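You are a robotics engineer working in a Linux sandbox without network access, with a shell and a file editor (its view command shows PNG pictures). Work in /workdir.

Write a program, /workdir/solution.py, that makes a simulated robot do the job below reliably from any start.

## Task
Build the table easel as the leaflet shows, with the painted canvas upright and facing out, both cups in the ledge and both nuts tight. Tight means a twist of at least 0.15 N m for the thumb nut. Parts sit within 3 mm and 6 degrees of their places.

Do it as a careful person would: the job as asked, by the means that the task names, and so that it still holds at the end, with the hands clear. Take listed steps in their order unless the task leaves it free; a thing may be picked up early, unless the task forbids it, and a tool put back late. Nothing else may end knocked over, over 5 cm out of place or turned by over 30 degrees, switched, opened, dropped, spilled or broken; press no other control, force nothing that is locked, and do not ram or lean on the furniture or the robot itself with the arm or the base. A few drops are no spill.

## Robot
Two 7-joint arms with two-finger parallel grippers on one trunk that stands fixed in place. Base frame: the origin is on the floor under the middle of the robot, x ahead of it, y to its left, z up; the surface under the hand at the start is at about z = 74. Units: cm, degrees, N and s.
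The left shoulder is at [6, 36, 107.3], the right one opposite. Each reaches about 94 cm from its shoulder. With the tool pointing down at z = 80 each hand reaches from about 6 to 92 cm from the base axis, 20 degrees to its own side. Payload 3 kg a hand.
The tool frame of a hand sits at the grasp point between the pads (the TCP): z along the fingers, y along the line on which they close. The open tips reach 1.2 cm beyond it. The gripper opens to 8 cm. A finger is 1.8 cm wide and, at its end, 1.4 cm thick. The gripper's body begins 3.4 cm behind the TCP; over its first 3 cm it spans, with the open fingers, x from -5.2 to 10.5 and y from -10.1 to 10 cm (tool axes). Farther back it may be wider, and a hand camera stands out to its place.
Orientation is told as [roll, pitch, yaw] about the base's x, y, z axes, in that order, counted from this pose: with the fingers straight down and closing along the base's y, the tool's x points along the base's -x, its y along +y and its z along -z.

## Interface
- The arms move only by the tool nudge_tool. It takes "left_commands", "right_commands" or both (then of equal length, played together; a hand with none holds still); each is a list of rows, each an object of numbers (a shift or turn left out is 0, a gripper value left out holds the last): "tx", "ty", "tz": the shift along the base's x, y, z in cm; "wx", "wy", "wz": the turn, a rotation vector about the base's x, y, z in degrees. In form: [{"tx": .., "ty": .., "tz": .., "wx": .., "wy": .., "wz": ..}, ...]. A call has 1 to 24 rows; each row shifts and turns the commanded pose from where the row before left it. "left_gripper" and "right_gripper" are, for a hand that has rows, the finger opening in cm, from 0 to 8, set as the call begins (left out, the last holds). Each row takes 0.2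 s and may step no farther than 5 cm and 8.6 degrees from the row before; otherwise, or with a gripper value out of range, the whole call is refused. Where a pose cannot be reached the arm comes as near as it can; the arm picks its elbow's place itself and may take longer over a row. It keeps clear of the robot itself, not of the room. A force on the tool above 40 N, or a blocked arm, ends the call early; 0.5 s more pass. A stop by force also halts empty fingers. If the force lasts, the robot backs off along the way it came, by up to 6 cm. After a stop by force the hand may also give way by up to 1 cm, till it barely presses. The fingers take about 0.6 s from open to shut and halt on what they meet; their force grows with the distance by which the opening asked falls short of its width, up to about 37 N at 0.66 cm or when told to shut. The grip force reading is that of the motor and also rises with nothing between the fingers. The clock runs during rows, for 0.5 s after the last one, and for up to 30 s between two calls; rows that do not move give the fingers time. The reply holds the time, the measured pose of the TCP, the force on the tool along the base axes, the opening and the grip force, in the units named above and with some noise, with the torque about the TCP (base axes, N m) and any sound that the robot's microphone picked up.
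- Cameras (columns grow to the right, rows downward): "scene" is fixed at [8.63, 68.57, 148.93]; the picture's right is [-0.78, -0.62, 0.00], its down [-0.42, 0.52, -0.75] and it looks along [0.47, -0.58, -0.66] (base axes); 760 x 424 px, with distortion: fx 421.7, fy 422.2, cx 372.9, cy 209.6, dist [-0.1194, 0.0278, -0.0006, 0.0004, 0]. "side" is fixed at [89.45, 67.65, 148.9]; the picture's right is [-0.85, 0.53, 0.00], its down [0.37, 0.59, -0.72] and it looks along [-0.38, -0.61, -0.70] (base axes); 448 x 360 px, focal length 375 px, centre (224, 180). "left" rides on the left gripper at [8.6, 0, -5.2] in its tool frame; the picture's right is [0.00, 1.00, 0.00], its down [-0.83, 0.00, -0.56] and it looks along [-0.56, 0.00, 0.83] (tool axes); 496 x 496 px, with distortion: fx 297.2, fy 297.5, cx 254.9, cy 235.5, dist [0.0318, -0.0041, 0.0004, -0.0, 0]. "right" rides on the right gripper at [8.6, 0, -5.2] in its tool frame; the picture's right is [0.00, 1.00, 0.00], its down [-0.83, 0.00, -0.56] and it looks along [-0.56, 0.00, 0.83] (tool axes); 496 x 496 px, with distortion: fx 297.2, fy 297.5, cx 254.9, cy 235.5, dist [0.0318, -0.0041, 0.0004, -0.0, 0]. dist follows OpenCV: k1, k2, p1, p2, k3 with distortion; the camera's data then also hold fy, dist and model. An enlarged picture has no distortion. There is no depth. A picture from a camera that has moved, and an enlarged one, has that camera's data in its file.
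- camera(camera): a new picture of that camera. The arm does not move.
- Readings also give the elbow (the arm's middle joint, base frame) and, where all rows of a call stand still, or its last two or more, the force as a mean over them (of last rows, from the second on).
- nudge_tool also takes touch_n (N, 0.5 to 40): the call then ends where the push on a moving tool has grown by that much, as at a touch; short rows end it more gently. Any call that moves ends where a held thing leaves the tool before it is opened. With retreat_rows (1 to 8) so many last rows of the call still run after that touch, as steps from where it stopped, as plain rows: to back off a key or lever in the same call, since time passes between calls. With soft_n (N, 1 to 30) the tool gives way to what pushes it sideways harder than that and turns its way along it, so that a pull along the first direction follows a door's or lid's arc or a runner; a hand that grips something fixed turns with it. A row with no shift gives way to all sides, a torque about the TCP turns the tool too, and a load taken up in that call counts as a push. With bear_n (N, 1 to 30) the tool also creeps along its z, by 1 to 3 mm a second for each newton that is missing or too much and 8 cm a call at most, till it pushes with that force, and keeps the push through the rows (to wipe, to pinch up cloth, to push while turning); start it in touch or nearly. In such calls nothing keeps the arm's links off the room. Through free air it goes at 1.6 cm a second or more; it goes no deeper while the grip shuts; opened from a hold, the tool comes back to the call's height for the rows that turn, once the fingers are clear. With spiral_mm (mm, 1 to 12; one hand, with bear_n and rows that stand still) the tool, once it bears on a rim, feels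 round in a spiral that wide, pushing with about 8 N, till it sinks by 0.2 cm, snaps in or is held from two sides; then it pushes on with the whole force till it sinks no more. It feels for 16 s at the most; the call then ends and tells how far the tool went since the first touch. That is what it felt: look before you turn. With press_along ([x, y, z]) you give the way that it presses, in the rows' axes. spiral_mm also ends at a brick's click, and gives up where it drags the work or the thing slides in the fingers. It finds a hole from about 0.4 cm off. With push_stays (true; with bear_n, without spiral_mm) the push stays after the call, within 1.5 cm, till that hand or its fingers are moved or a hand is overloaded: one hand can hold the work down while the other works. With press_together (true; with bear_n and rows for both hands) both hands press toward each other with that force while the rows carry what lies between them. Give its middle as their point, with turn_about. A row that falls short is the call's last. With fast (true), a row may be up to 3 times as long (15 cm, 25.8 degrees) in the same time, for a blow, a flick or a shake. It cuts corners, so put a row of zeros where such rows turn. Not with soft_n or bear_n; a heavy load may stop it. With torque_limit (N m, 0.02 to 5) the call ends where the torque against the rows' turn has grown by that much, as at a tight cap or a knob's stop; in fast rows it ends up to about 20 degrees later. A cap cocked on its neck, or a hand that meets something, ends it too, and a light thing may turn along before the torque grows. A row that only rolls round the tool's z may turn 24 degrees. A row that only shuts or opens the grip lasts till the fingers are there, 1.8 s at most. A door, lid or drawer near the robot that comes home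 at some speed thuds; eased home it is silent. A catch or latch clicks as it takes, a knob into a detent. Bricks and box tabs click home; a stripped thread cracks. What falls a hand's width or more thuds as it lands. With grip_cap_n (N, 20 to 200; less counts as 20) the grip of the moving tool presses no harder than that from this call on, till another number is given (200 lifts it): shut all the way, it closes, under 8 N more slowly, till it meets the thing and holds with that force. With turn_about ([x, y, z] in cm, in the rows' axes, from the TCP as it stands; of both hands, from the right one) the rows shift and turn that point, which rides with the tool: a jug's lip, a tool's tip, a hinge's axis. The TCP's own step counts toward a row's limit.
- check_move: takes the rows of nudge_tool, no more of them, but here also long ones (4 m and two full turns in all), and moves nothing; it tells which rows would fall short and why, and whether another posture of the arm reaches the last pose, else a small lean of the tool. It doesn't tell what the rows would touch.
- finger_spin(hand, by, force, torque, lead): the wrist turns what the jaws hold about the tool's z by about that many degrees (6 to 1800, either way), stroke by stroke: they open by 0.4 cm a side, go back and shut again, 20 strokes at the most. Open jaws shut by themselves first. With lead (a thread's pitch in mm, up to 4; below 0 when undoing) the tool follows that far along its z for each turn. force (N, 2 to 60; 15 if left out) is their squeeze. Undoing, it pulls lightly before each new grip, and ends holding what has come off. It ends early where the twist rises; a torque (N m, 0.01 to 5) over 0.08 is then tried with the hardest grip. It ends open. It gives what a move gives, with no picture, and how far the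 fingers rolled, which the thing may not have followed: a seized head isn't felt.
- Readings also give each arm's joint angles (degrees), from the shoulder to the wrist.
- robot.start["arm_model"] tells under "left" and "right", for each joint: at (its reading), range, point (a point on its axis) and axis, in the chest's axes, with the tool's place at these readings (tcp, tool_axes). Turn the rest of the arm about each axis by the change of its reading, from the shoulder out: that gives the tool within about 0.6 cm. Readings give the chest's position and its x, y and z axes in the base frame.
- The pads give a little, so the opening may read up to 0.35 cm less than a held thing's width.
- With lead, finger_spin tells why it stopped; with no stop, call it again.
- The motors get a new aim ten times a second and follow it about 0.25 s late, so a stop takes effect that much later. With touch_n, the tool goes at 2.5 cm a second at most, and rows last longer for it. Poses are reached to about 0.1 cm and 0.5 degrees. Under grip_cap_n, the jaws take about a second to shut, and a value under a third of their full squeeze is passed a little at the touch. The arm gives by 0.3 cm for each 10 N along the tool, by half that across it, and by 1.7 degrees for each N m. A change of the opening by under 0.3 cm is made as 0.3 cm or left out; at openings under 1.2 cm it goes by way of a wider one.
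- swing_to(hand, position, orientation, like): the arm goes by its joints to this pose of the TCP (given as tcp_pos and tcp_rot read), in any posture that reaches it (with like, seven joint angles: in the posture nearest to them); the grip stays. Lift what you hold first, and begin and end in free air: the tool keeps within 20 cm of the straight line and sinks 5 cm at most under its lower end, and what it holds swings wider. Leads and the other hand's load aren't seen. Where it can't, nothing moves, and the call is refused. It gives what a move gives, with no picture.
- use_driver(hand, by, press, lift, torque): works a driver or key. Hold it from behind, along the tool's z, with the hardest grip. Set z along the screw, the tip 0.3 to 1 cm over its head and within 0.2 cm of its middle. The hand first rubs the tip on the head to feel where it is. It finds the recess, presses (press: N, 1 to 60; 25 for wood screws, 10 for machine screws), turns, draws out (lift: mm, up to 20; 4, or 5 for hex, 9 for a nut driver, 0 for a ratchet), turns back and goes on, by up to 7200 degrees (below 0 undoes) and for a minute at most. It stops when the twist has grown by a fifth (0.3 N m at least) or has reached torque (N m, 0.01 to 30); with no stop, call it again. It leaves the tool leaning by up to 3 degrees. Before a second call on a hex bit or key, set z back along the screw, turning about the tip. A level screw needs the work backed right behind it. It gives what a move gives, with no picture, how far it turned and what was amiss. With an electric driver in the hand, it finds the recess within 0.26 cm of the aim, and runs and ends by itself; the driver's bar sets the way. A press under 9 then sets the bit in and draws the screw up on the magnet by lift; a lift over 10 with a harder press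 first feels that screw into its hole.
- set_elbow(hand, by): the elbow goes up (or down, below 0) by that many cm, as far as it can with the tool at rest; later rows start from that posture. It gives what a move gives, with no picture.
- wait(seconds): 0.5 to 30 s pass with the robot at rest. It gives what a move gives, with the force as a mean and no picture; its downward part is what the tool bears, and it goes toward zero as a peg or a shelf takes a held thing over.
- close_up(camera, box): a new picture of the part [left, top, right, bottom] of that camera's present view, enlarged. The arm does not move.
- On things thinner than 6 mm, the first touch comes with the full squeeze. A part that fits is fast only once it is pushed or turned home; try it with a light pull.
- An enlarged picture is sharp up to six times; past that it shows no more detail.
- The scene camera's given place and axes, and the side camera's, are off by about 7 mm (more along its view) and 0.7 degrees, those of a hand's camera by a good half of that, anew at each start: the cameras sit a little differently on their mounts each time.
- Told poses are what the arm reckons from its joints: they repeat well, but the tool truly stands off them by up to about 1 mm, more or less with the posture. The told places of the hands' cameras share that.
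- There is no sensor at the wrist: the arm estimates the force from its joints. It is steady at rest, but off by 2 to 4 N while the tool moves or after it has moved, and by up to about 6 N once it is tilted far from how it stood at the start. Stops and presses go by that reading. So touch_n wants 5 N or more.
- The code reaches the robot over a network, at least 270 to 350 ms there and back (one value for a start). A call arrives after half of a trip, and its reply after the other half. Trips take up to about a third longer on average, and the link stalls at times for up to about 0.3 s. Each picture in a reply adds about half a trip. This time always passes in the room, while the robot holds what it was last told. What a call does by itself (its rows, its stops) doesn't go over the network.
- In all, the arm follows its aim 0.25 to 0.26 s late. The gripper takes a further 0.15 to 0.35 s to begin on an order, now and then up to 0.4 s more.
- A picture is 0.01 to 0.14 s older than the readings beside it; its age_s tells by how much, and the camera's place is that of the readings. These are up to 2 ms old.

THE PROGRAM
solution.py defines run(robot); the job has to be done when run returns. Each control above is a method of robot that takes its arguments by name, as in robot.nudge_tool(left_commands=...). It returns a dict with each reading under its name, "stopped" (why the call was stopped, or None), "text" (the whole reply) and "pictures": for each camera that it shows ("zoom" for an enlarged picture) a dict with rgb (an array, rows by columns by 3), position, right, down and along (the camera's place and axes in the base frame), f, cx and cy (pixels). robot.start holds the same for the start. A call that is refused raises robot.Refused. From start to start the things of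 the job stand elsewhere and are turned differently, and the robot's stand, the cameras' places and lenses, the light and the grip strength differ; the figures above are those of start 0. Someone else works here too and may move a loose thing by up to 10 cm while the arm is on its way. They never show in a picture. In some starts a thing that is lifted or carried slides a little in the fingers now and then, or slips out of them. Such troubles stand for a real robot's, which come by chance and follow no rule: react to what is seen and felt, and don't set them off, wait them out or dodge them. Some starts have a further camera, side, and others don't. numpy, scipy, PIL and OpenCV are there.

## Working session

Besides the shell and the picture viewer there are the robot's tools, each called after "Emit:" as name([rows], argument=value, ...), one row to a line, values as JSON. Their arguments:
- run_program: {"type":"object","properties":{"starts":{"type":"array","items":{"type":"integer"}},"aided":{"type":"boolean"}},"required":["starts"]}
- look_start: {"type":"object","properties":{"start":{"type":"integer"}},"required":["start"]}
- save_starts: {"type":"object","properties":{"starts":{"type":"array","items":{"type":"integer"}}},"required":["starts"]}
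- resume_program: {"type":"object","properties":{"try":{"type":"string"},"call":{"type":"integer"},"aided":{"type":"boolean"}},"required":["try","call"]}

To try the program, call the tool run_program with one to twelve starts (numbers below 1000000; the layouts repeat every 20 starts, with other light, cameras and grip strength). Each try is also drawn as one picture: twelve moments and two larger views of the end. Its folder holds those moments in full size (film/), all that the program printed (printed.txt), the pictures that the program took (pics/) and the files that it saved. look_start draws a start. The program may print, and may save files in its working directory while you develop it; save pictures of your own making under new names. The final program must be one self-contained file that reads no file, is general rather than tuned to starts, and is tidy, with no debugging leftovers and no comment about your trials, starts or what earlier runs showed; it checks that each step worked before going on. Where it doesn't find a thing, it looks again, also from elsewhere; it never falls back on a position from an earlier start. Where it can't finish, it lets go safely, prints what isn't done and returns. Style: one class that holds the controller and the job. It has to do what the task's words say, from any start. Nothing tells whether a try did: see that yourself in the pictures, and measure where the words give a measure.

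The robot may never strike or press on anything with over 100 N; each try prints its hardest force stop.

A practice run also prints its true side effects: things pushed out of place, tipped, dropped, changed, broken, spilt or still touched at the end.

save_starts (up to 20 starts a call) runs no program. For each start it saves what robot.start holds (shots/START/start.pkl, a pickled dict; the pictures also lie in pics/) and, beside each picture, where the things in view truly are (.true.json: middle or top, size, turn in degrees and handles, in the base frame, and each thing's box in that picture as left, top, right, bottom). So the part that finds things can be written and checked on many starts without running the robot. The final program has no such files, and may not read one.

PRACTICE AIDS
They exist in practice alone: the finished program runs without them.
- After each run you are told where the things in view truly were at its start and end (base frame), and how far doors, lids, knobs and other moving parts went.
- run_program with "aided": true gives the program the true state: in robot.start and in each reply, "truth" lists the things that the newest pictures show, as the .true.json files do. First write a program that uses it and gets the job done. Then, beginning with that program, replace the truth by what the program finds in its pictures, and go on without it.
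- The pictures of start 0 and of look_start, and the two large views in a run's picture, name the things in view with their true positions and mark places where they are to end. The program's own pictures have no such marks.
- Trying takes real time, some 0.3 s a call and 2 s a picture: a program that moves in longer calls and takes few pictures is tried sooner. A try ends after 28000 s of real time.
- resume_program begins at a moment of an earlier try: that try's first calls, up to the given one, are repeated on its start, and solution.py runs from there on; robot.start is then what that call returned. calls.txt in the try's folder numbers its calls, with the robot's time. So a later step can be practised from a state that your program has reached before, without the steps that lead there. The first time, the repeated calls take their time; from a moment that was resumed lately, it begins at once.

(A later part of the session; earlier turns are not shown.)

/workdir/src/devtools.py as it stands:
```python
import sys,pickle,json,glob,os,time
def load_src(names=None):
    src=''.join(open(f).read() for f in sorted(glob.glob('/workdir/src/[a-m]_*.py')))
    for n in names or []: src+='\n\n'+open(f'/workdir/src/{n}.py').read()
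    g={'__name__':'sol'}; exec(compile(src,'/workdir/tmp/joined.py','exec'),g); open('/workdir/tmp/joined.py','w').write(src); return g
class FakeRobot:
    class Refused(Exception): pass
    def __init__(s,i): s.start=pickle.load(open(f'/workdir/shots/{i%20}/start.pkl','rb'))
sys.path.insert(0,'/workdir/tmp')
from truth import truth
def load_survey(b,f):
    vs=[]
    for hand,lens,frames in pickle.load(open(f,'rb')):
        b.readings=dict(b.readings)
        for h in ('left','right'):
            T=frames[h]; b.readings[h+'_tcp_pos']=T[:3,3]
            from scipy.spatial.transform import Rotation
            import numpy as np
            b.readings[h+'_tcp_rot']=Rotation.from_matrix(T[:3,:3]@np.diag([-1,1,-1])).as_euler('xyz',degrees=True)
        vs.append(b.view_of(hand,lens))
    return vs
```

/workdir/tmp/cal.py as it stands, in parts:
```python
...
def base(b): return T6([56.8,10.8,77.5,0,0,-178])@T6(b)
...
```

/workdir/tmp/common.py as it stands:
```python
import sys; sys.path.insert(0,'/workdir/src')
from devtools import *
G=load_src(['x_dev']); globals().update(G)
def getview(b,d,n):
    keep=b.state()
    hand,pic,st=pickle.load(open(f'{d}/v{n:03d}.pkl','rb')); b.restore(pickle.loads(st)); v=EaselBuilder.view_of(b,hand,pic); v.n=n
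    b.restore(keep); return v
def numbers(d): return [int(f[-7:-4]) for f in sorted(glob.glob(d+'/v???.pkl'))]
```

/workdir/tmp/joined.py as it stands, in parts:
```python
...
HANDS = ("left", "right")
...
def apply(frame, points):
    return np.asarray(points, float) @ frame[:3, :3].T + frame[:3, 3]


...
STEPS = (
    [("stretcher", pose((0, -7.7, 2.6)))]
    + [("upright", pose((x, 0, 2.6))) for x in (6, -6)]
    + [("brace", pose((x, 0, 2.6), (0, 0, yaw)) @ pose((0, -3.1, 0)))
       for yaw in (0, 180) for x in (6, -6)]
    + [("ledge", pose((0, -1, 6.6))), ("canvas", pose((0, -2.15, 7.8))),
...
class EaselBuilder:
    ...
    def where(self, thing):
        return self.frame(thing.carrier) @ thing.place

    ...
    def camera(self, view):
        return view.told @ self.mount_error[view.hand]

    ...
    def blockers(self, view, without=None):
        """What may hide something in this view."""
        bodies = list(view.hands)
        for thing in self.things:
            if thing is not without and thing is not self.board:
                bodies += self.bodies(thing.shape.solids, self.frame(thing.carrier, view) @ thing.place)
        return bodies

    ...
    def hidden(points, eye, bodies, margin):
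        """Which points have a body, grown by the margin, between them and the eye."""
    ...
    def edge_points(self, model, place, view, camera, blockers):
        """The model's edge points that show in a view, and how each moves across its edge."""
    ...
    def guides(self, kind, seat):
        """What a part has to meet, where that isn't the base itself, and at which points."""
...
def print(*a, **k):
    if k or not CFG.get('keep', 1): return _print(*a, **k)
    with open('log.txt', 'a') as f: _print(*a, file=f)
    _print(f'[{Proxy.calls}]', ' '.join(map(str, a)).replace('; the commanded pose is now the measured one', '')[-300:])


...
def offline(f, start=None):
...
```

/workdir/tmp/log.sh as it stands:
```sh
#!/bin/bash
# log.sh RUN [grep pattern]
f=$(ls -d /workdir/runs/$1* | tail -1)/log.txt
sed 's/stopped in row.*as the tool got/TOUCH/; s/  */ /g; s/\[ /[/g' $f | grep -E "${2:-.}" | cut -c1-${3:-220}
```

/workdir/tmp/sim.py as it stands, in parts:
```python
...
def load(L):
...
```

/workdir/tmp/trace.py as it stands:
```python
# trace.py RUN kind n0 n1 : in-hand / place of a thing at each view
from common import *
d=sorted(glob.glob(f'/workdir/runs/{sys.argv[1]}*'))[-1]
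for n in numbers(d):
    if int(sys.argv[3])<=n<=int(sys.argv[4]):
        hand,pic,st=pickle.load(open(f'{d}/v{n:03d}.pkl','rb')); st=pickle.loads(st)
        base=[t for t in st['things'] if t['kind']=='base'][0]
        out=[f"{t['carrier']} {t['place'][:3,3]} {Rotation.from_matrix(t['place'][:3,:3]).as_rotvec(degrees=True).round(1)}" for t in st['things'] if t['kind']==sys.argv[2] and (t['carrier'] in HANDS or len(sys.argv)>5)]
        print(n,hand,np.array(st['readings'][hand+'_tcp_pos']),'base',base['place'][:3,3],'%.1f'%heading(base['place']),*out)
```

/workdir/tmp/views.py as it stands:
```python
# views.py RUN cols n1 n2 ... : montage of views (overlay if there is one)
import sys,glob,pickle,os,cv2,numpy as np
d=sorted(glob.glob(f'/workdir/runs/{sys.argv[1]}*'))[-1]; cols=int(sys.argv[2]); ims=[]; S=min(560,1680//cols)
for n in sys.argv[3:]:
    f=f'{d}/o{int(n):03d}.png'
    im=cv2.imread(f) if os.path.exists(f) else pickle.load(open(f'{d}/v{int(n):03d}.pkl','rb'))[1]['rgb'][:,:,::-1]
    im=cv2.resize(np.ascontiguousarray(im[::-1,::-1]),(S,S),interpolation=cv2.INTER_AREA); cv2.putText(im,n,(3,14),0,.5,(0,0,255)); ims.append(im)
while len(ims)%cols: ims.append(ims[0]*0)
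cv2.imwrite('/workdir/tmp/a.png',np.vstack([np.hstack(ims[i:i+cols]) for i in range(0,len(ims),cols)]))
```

View /workdir/tmp/a.png

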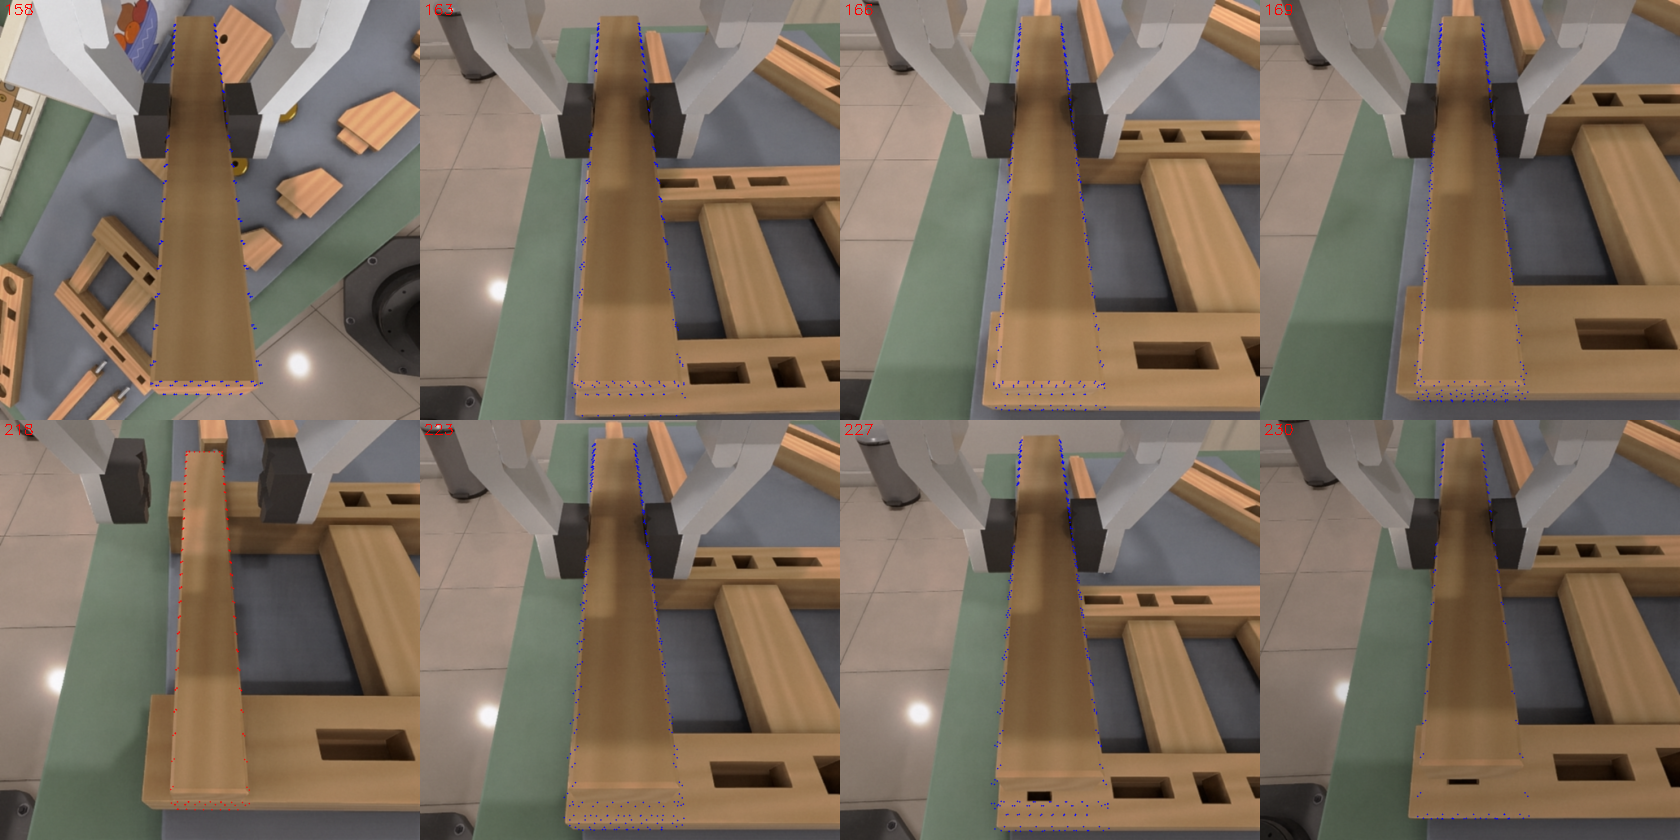

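```bash
cd /workdir && export OMP_NUM_THREADS=1; cat > tmp/t1.py <<'E'
from common import *
for d in sorted(glob.glob('/workdir/runs/03[14]*')):
    ys={h:[] for h in HANDS}; zs={h:[] for h in HANDS}; hd={h:[] for h in HANDS}
    for n in numbers(d) if 0 else sorted(int(os.path.basename(f)[1:-4]) for f in glob.glob(d+'/v*.pkl')):
        if n>480: break
        hand,pic,st=pickle.load(open(f'{d}/v{n:03d}.pkl','rb')); st=pickle.loads(st)
        for t in st['things']:
            if t['carrier']==hand and t['kind'] in('stretcher','upright','brace') and abs(t['place'][1,3])>1e-3:
                m=apply(t['place'],{'stretcher':(0,0,.8),'upright':(0,0,8),'brace':(0,0,2.8)}[t['kind']])[1]
                if abs(m)<.3 and abs(t['place'][1,2])<.1:
                    ys[hand].append(m); base=[t for t in st['things'] if t['kind']=='base'][0]['place']; zs[hand].append(base[2,3])
    print(d[-3:],*[f"{h} y {np.median(ys[h]):.2f}±{np.std(ys[h]):.2f} z {np.median(zs[h]):.2f}" for h in HANDS if ys[h]], 'spirals',sum(1 for a,b in zip(*(lambda L:(L,L[1:]))([float(l.split()[1]) for l in open(d+'/calls.txt') if 'finger' not in l and l.split()[0].isdigit()])) if 0))
E
python3 tmp/t1.py; sed -i 's/return \[int(f\[-7:-4\]) for f in sorted(glob.glob(d+.\/v???.pkl.))\]/return sorted(int(os.path.basename(f)[1:-4]) for f in glob.glob(d+"\/v*.pkl"))/' tmp/common.py; tail -1 tmp/common.py
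for d in runs/034*; do echo $d $(tmp/log.sh ${d#runs/} "touch_n': 8.*TOUCH" | awk '{printf "%s%s ", $1, $(NF-2)}'); done
```

```text
[0] 101 left y -0.08±0.01 z 74.87 right y 0.02±0.02 z 74.94 spirals 0
[0] 102 left y -0.11±0.02 z 74.93 right y -0.02±0.01 z 74.90 spirals 0
[0] 103 left y -0.06±0.01 z 74.96 right y 0.01±0.02 z 74.98 spirals 0
[0] 104 left y -0.12±0.04 z 74.89 right y 0.06±0.01 z 75.01 spirals 0
[0] 105 left y -0.10±0.00 z 74.94 right y 0.01±0.00 z 75.01 spirals 0
[0] 106 left y 0.12±0.05 z 74.89 right y 0.10±0.03 z 74.98 spirals 0
[0] 122 right y 0.12±0.01 z 75.08 spirals 0
[0] 124 left y -0.00±0.02 z 74.93 right y 0.03±0.02 z 74.98 spirals 0
[0] 125 left y -0.09±0.01 z 74.88 right y -0.01±0.02 z 75.00 spirals 0
[0] 127 left y -0.06±0.01 z 74.93 right y -0.01±0.02 z 74.90 spirals 0
[0] 129 left y 0.06±0.03 z 74.91 right y 0.04±0.03 z 74.92 spirals 0
[0] 130 left y -0.03±0.01 z 74.90 right y 0.08±0.04 z 74.95 spirals 0
[0] 131 left y -0.10±0.02 z 74.93 right y 0.01±0.02 z 74.91 spirals 0
[0] 132 left y -0.12±0.02 z 74.86 right y -0.02±0.02 z 74.90 spirals 0
[0] 133 left y 0.07±0.03 z 74.88 right y 0.04±0.03 z 74.97 spirals 0
[0] 136 left y 0.08±0.06 z 74.96 right y 0.17±0.00 z 75.02 spirals 0
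def numbers(d): return sorted(int(os.path.basename(f)[1:-4]) for f in glob.glob(d+"/v*.pkl"))
runs/034_start122 [173]79.81] [237]79.94] [241]79.89] [245]79.81] [263]79.77] [267]79.65] [271]79.58] [289]79.52] [293]] [297]]
runs/034_start124 [178]78.92] [212]85.65] [243]85.51] [293]80.35] [346]81.28] [409]80.39] [480]80.33] [548]]
runs/034_start125 [155]78.85] [293]80.48] [348]80.46] [400]80.29] [451]80.25] [611]100.89]
runs/034_start127 [228]85.54] [307]] [410]80.41] [461]]
runs/034_start129 [187]85.57] [259]85.54] [416]80.49] [485]80.34]
runs/034_start130 [198]80.32] [232]] [263]85.52] [367]80.41] [417]80.38] [468]]
runs/034_start131 [190]78.64] [413]80.56]
runs/034_start132 [166]79.57] [201]85.65] [284]81.21] [455]80.23]
runs/034_start133 [208]85.58] [235]85.53] [285]81.28] [388]80.31] [456]80.26]
runs/034_start136 [174]78.91] [384]80.55] [546]80.44]
```

```bash
cd /workdir && export OMP_NUM_THREADS=1; tmp/log.sh 034_start127 'inspect|Trouble|stud|take cup|take nut|==' 200 | tail -32; tmp/log.sh 034_start124 'inspect bra|stud' 200; ls runs/034_start127/v*.pkl | sed 's/.*v\([0-9]*\).pkl/\1/' | awk '$1>655 && $1<675 || $1>860 && $1<890' | tr '\n' ' '
```

```text
[635] == 11 cpu 111
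[635] take nut right at [54.5 0.6 76.3] z [-0. 0.01 -1. ] x [0.5 0.87 0. ]
[655] take nut left at [60.7 -9.3 76.3] z [-0. -0. -1.] x [-0.26 0.96 -0. ]
[671] fit stud@base v671 sup [0.38 0.26] n=7 d [0.23 0.12 0.04] [0. 0. 0.] sd [0.03 0.03 0.06]
Trouble: the stud is not where it was expected.
[703] take nut left at [47.6 42.4 76.3] z [-0. 0. -1.] x [-0.02 1. 0. ]
[718] fit stud@base v718 sup [0.34 0.24] n=8 d [0.21 0.14 0.04] [0. 0. 0.] sd [0.03 0.03 0.06]
Trouble: the stud is not where it was expected.
[750] take nut left at [47.5 42.4 76.3] z [-0. 0. -1.] x [-0.02 1. 0. ]
[809] inspect nut [0.05 -0.04 0.05] [0.4 0.5 -0. ]
[809] == 12 cpu 156
[811] take cup right at [69. -16.2 77.7] z [-0.37 0.33 -0.87] x [0.65 -0.57 -0.5 ]
[843] inspect cup [0.04 0.05 -0.06] [-0.2 -2.2 -0.1]
[843] == 13 cpu 164
[845] take cup left at [59. -17. 77.7] z [0.38 -0.33 -0.86] x [-0.65 0.57 -0.5 ]
[888] inspect cup [-0.24 -0.38 0.29] [0.1 2.2 0. ] [-0.36 -0.14 0.4 ] [1.1 0.8 0.2] [-0.33 -0.21 0.44] [1. 0.7 -0.2] [-0.36 -0.23 0.47] [0.8 0.7 -0.7]
Trouble: the cup is not in its seat.
[912] take cup left at [52.4 30.4 85.2] z [-0.24 -0.43 -0.87] x [0.43 0.75 -0.5 ]
[952] inspect cup [-0.24 -0.4 0.34] [0.2 2.3 0. ] [-0.41 -0.18 0.5 ] [1.5 1. 0.3] [-0.38 -0.26 0.56] [1.1 1.1 -0.2] [-0.39 -0.27 0.6 ] [0.8 0.9 -0.5]
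Trouble: the cup is not in its seat.
[977] take cup left at [52.4 30.4 85.2] z [-0.24 -0.43 -0.87] x [0.43 0.75 -0.5 ]
[1019] inspect cup [-0.18 -0.47 0.35] [-0.1 2.6 0.2] [-0.44 -0.2 0.53] [1.6 1.1 0.2] [-0.41 -0.28 0.59] [1. 1.1 -0.3] [-0.44 -0.29 0.63] [0.8 1.1 -0.7]
Trouble: the cup is not in its seat.
[1045] take cup left at [52.4 30.4 85.2] z [-0.25 -0.43 -0.87] x [0.44 0.75 -0.5 ]
[1093] inspect cup [-0.28 -0.37 0.43] [0.5 2.5 0.1] [-0.44 -0.18 0.58] [1.4 1.2 0.2] [-0.41 -0.25 0.63] [1. 1.2 -0.5] [-0.43 -0.25 0.66] [0.8 1.1 -0.9]
Trouble: the cup is not in its seat.
[1118] take cup left at [52.5 30.5 85.2] z [-0.37 -0.64 -0.67] x [0.34 0.58 -0.74]
[1160] inspect cup [-0.71 -0.22 0.52] [0.5 3. -0.8] [-0.71 -0.18 0.57] [1.3 1. 2.8] [-0.72 -0.24 0.64] [0.9 1.2 1.2] [-0.74 -0.26 0.69] [0.5 1.1 -1.7]
Trouble: the cup is not in its seat.
[1185] take cup left at [52.4 30.4 85.3] z [-0.25 -0.43 -0.87] x [0.45 0.74 -0.5 ]
[1227] inspect cup [-0.24 -0.39 0.42] [0.5 2.4 0.1] [-0.43 -0.18 0.59] [1.5 1.3 0.2] [-0.4 -0.26 0.64] [1. 1.3 -0.5] [-0.42 -0.27 0.67] [0.8 1.2 -1. ]
Trouble: the cup is not in its seat.
[298] inspect brace [0.02 0.14 -0.03] [0.4 0.2 -0.1]
[361] inspect brace [0.85 0.01 -0.11] [0. -0. 1.5] [0.81 0.14 -0.23] [6.1 0.6 2.5] [0.81 -0.3 -0.13] [0.5 0.4 2.5] [0.84 -0.36 -0.1 ] [0.1 0.3 2.4]
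[414] inspect brace [-0.03 0.1 -0.02] [0.2 -0.1 -0.3]
[485] inspect brace [0.03 -0.12 -0.06] [0.1 -0.1 -0.1]
[553] inspect brace [0.01 -0.14 -0.05] [0.3 -0.1 -0.1]
[769] fit stud@base v769 sup [0. 0.] n=0 d [0. 0. 0.] [0. 0. 0.] sd 
Trouble: the stud is not where it was expected.
659 661 666 669 670 671 861 862 864 865 866 868 869 874 875 878 882 885 888 
```

```bash
cd /workdir && export OMP_NUM_THREADS=1; python3 tmp/trace.py 034_start127 nut 600 890 | awk 'NR%3==0' | cut -c1-110;  python3 tmp/views.py 034_start127 4 669 671 878 885; cp tmp/a.png tmp/b.png; ls runs/034_start124/v*.pkl | sed 's/.*v\([0-9]*\).pkl/\1/' | awk '$1>335 && $1<362 || $1>755 && $1<770' | tr '\n' ' '; python3 tmp/views.py 034_start124 4 767 769 349 355; python3 -c "
import cv2,numpy as np
cv2.imwrite('tmp/a.png',np.vstack([cv2.imread('tmp/b.png'),cv2.imread('tmp/a.png')]))"
```

```text
[0] 611 right [ 53.67  13.51 109.04] base [53.49 19.44 74.87] -88.9
[0] 622 right [ 53.6   13.39 100.5 ] base [53.49 19.44 74.87] -88.9
[0] 635 right [ 53.62  13.47 108.51] base [53.49 19.44 74.87] -88.9
[0] 645 right [54.55  0.64 80.48] base [53.63 19.5  74.84] -89.0 right [-0.02  0.    1.47] [-155.8  -90.     0
[0] 661 left [60.75 -9.34 79.97] base [53.63 19.5  74.84] -89.0
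[0] 670 left [ 53.49  25.33 108.05] base [53.63 19.5  74.84] -89.0 left [-0.02 -0.06  1.37] [-90.  155.7   0.4
[0] 684 left [ 44.47  54.02 113.39] base [53.64 19.43 74.99] -89.0
[0] 695 right [ 44.56 -12.01 113.42] base [53.64 19.43 74.99] -89.0
[0] 706 left [47.67 42.44 84.34] base [53.64 19.43 74.99] -89.0
[0] 716 left [ 53.42  25.41 108.45] base [53.64 19.43 74.99] -89.0 left [-0.13 -0.05  1.58] [  -0.  -179.9   -
[0] 722 left [47.49 42.56 77.88] base [53.62 19.45 75.  ] -89.0 left [-0.12 -0.05  1.57] [  -0.  -179.9   -0.1
[0] 737 left [ 57.5   10.08 113.37] base [53.62 19.45 75.  ] -89.0
[0] 748 right [ 66.62  -6.95 112.3 ] base [53.62 19.45 75.  ] -89.0
[0] 760 left [47.38 42.42 80.4 ] base [53.62 19.45 75.  ] -89.0 left [0.02 0.   1.46] [ 90.  155.9   0. ]
[0] 765 left [ 53.44  25.37 108.31] base [53.62 19.45 75.  ] -89.0 left [ 0.01 -0.06  1.45] [ -89.7 -155.4   -
[0] 769 left [ 53.2   25.47 104.27] base [53.6  19.43 74.99] -89.0 left [-0.01 -0.06  1.45] [ -89.8 -155.4   -
[0] 777 left [ 53.29  25.42 101.09] base [53.63 19.4  74.9 ] -89.0 left [ 0.   -0.06  1.45] [ -89.7 -155.4   -
[0] 787 left [ 53.35  25.32 104.54] base [53.63 19.4  74.9 ] -89.0
[0] 801 left [ 53.23  25.46 100.56] base [53.63 19.4  74.9 ] -89.0
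[0] 815 right [ 71.96 -18.86  84.59] base [53.61 19.4  74.91] -89.0
[0] 825 right [52.65  5.57 91.86] base [53.61 19.4  74.91] -89.0
[0] 829 right [52.69  7.71 88.46] base [53.57 19.43 74.88] -89.2
[0] 833 right [52.71  8.63 86.65] base [53.57 19.44 74.88] -89.2
[0] 840 right [52.74  8.63 85.17] base [53.57 19.45 74.89] -89.2
[0] 851 left [ 57.59 -15.93  80.84] base [53.56 19.44 74.88] -89.1
[0] 861 left [53.93 33.   91.81] base [53.56 19.44 74.88] -89.1
[0] 865 left [52.89 31.3  88.48] base [53.73 19.2  74.75] -89.1
[0] 869 left [52.33 30.42 86.69] base [53.78 19.05 74.69] -89.2
[0] 878 left [54.26 33.94 92.14] base [53.79 18.98 74.67] -89.2
[0] 888 left [ 50.54  33.7  103.43] base [53.77 19.   74.65] -89.1
336 338 339 341 342 349 352 355 358 361 756 758 763 767 768 769 
```

View /workdir/tmp/a.png

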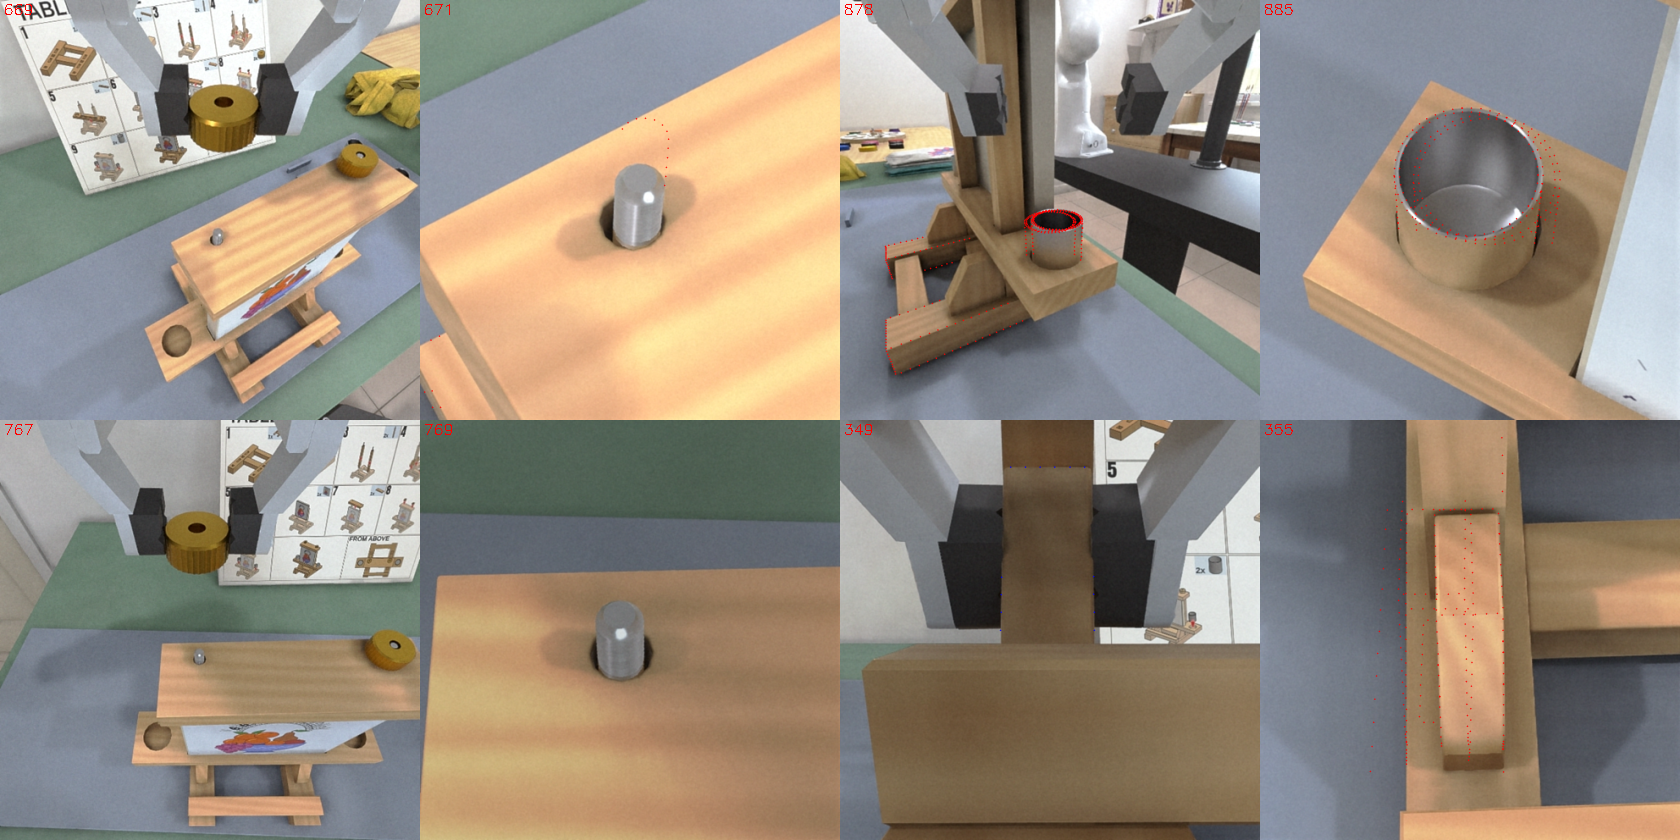

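```bash
cd /workdir && export OMP_NUM_THREADS=1; python3 tmp/trace.py 034_start133 brace 262 295 | cut -c5-150; python3 tmp/trace.py 034_start124 brace 320 352 | cut -c5-150; cat > tmp/t1.py <<'E'
from common import *
d='/workdir/runs/034_start124'
b=offline(d+'/v769.pkl'); v=getview(b,d,769)
g=b.guides('nut',STEPS[11][1])[0][0]
m=b.edge_points(g.shape,b.where(g),v,b.camera(v),[]); print(len(m.points))
for body in b.blockers(v):
    h=b.hidden(m.points,b.camera(v)[:3,3],[body],.1)
    if h.any(): print(h.sum(),body.middle,body.radius)
print(b.where(g)[:3,3])
E
python3 tmp/t1.py; python3 tmp/views.py 034_start124 4 331 335 336 338 339 341 342 352
```

```text
270 right [ 55.88   4.93 102.9 ] base [54.79 24.94 74.87] -89.7 right [1.31 0.   2.51] [ 107.9 -107.9  -32.9]
274 right [47.72 18.65 86.93] base [54.79 24.94 74.87] -89.7 right [1.28 0.02 2.48] [ 107.5 -107.6  -34. ]
275 right [47.72 18.65 86.93] base [54.79 24.94 74.87] -89.7 right [1.28 0.02 2.48] [ 107.5 -107.6  -34. ]
277 right [50.08 18.91 83.54] base [54.65 25.08 74.94] -89.6 right [1.27 0.02 2.49] [ 107.6 -107.9  -33.9]
278 right [50.08 18.91 83.54] base [54.65 25.08 74.94] -89.6 right [1.27 0.02 2.49] [ 107.6 -107.9  -33.9]
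280 right [51.24 19.   82.07] base [54.6  25.07 74.97] -89.6 right [1.29 0.02 2.48] [ 107.3 -107.8  -33.9]
281 right [51.24 19.   82.07] base [54.6  25.07 74.97] -89.6 right [1.29 0.02 2.48] [ 107.3 -107.8  -33.9]
288 right [51.23 19.03 80.47] base [54.61 25.06 74.97] -89.6 right [1.31 0.03 2.46] [ 106.1 -107.4  -34.9]
291 right [46.72 19.03 86.38] base [54.61 25.06 74.97] -89.6
320 right [ 58.33  -1.01 113.5 ] base [51.88 17.53 74.92] -90.5 left [ 0.86 -0.03  0.56] [-113.3    0.6  139.8]
322 right [ 56.77   2.22 110.84] base [51.88 17.53 74.92] -90.5 left [ 0.84 -0.03  0.61] [ 112.9   -0.  -139.5]
331 right [ 55.82   4.87 108.79] base [51.88 17.53 74.92] -90.5 right [1.33 0.   2.49] [ 107.8 -107.8  -33.1]
335 right [45.07 23.37 86.92] base [51.88 17.53 74.92] -90.5 right [1.33 0.02 2.45] [ 107.5 -107.8  -33.4]
336 right [45.07 23.37 86.92] base [51.88 17.53 74.92] -90.5 right [1.33 0.02 2.45] [ 107.5 -107.8  -33.4]
338 right [47.44 23.54 83.64] base [51.9  17.54 74.99] -90.5 right [1.34 0.02 2.46] [ 107.5 -107.8  -33.4]
339 right [47.44 23.54 83.64] base [51.9  17.54 74.99] -90.5 right [1.34 0.02 2.46] [ 107.5 -107.8  -33.4]
341 right [48.6  23.54 81.95] base [51.92 17.54 74.99] -90.5 right [1.34 0.03 2.45] [ 107.6 -107.9  -33.3]
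342 right [48.6  23.54 81.95] base [51.92 17.54 74.99] -90.5 right [1.34 0.03 2.45] [ 107.6 -107.9  -33.3]
349 right [48.09 22.71 80.42] base [51.92 17.54 74.99] -90.5 right [1.25 0.03 2.49] [ 107.5 -107.9  -33.4]
352 right [43.4  22.41 86.19] base [51.92 17.54 74.99] -90.5
26
8 [50.76 16.73 98.07] 8.905616205518859
6 [51.75 22.77 98.79] 1.4051334456200395
[51.65 22.85 77.59]
```

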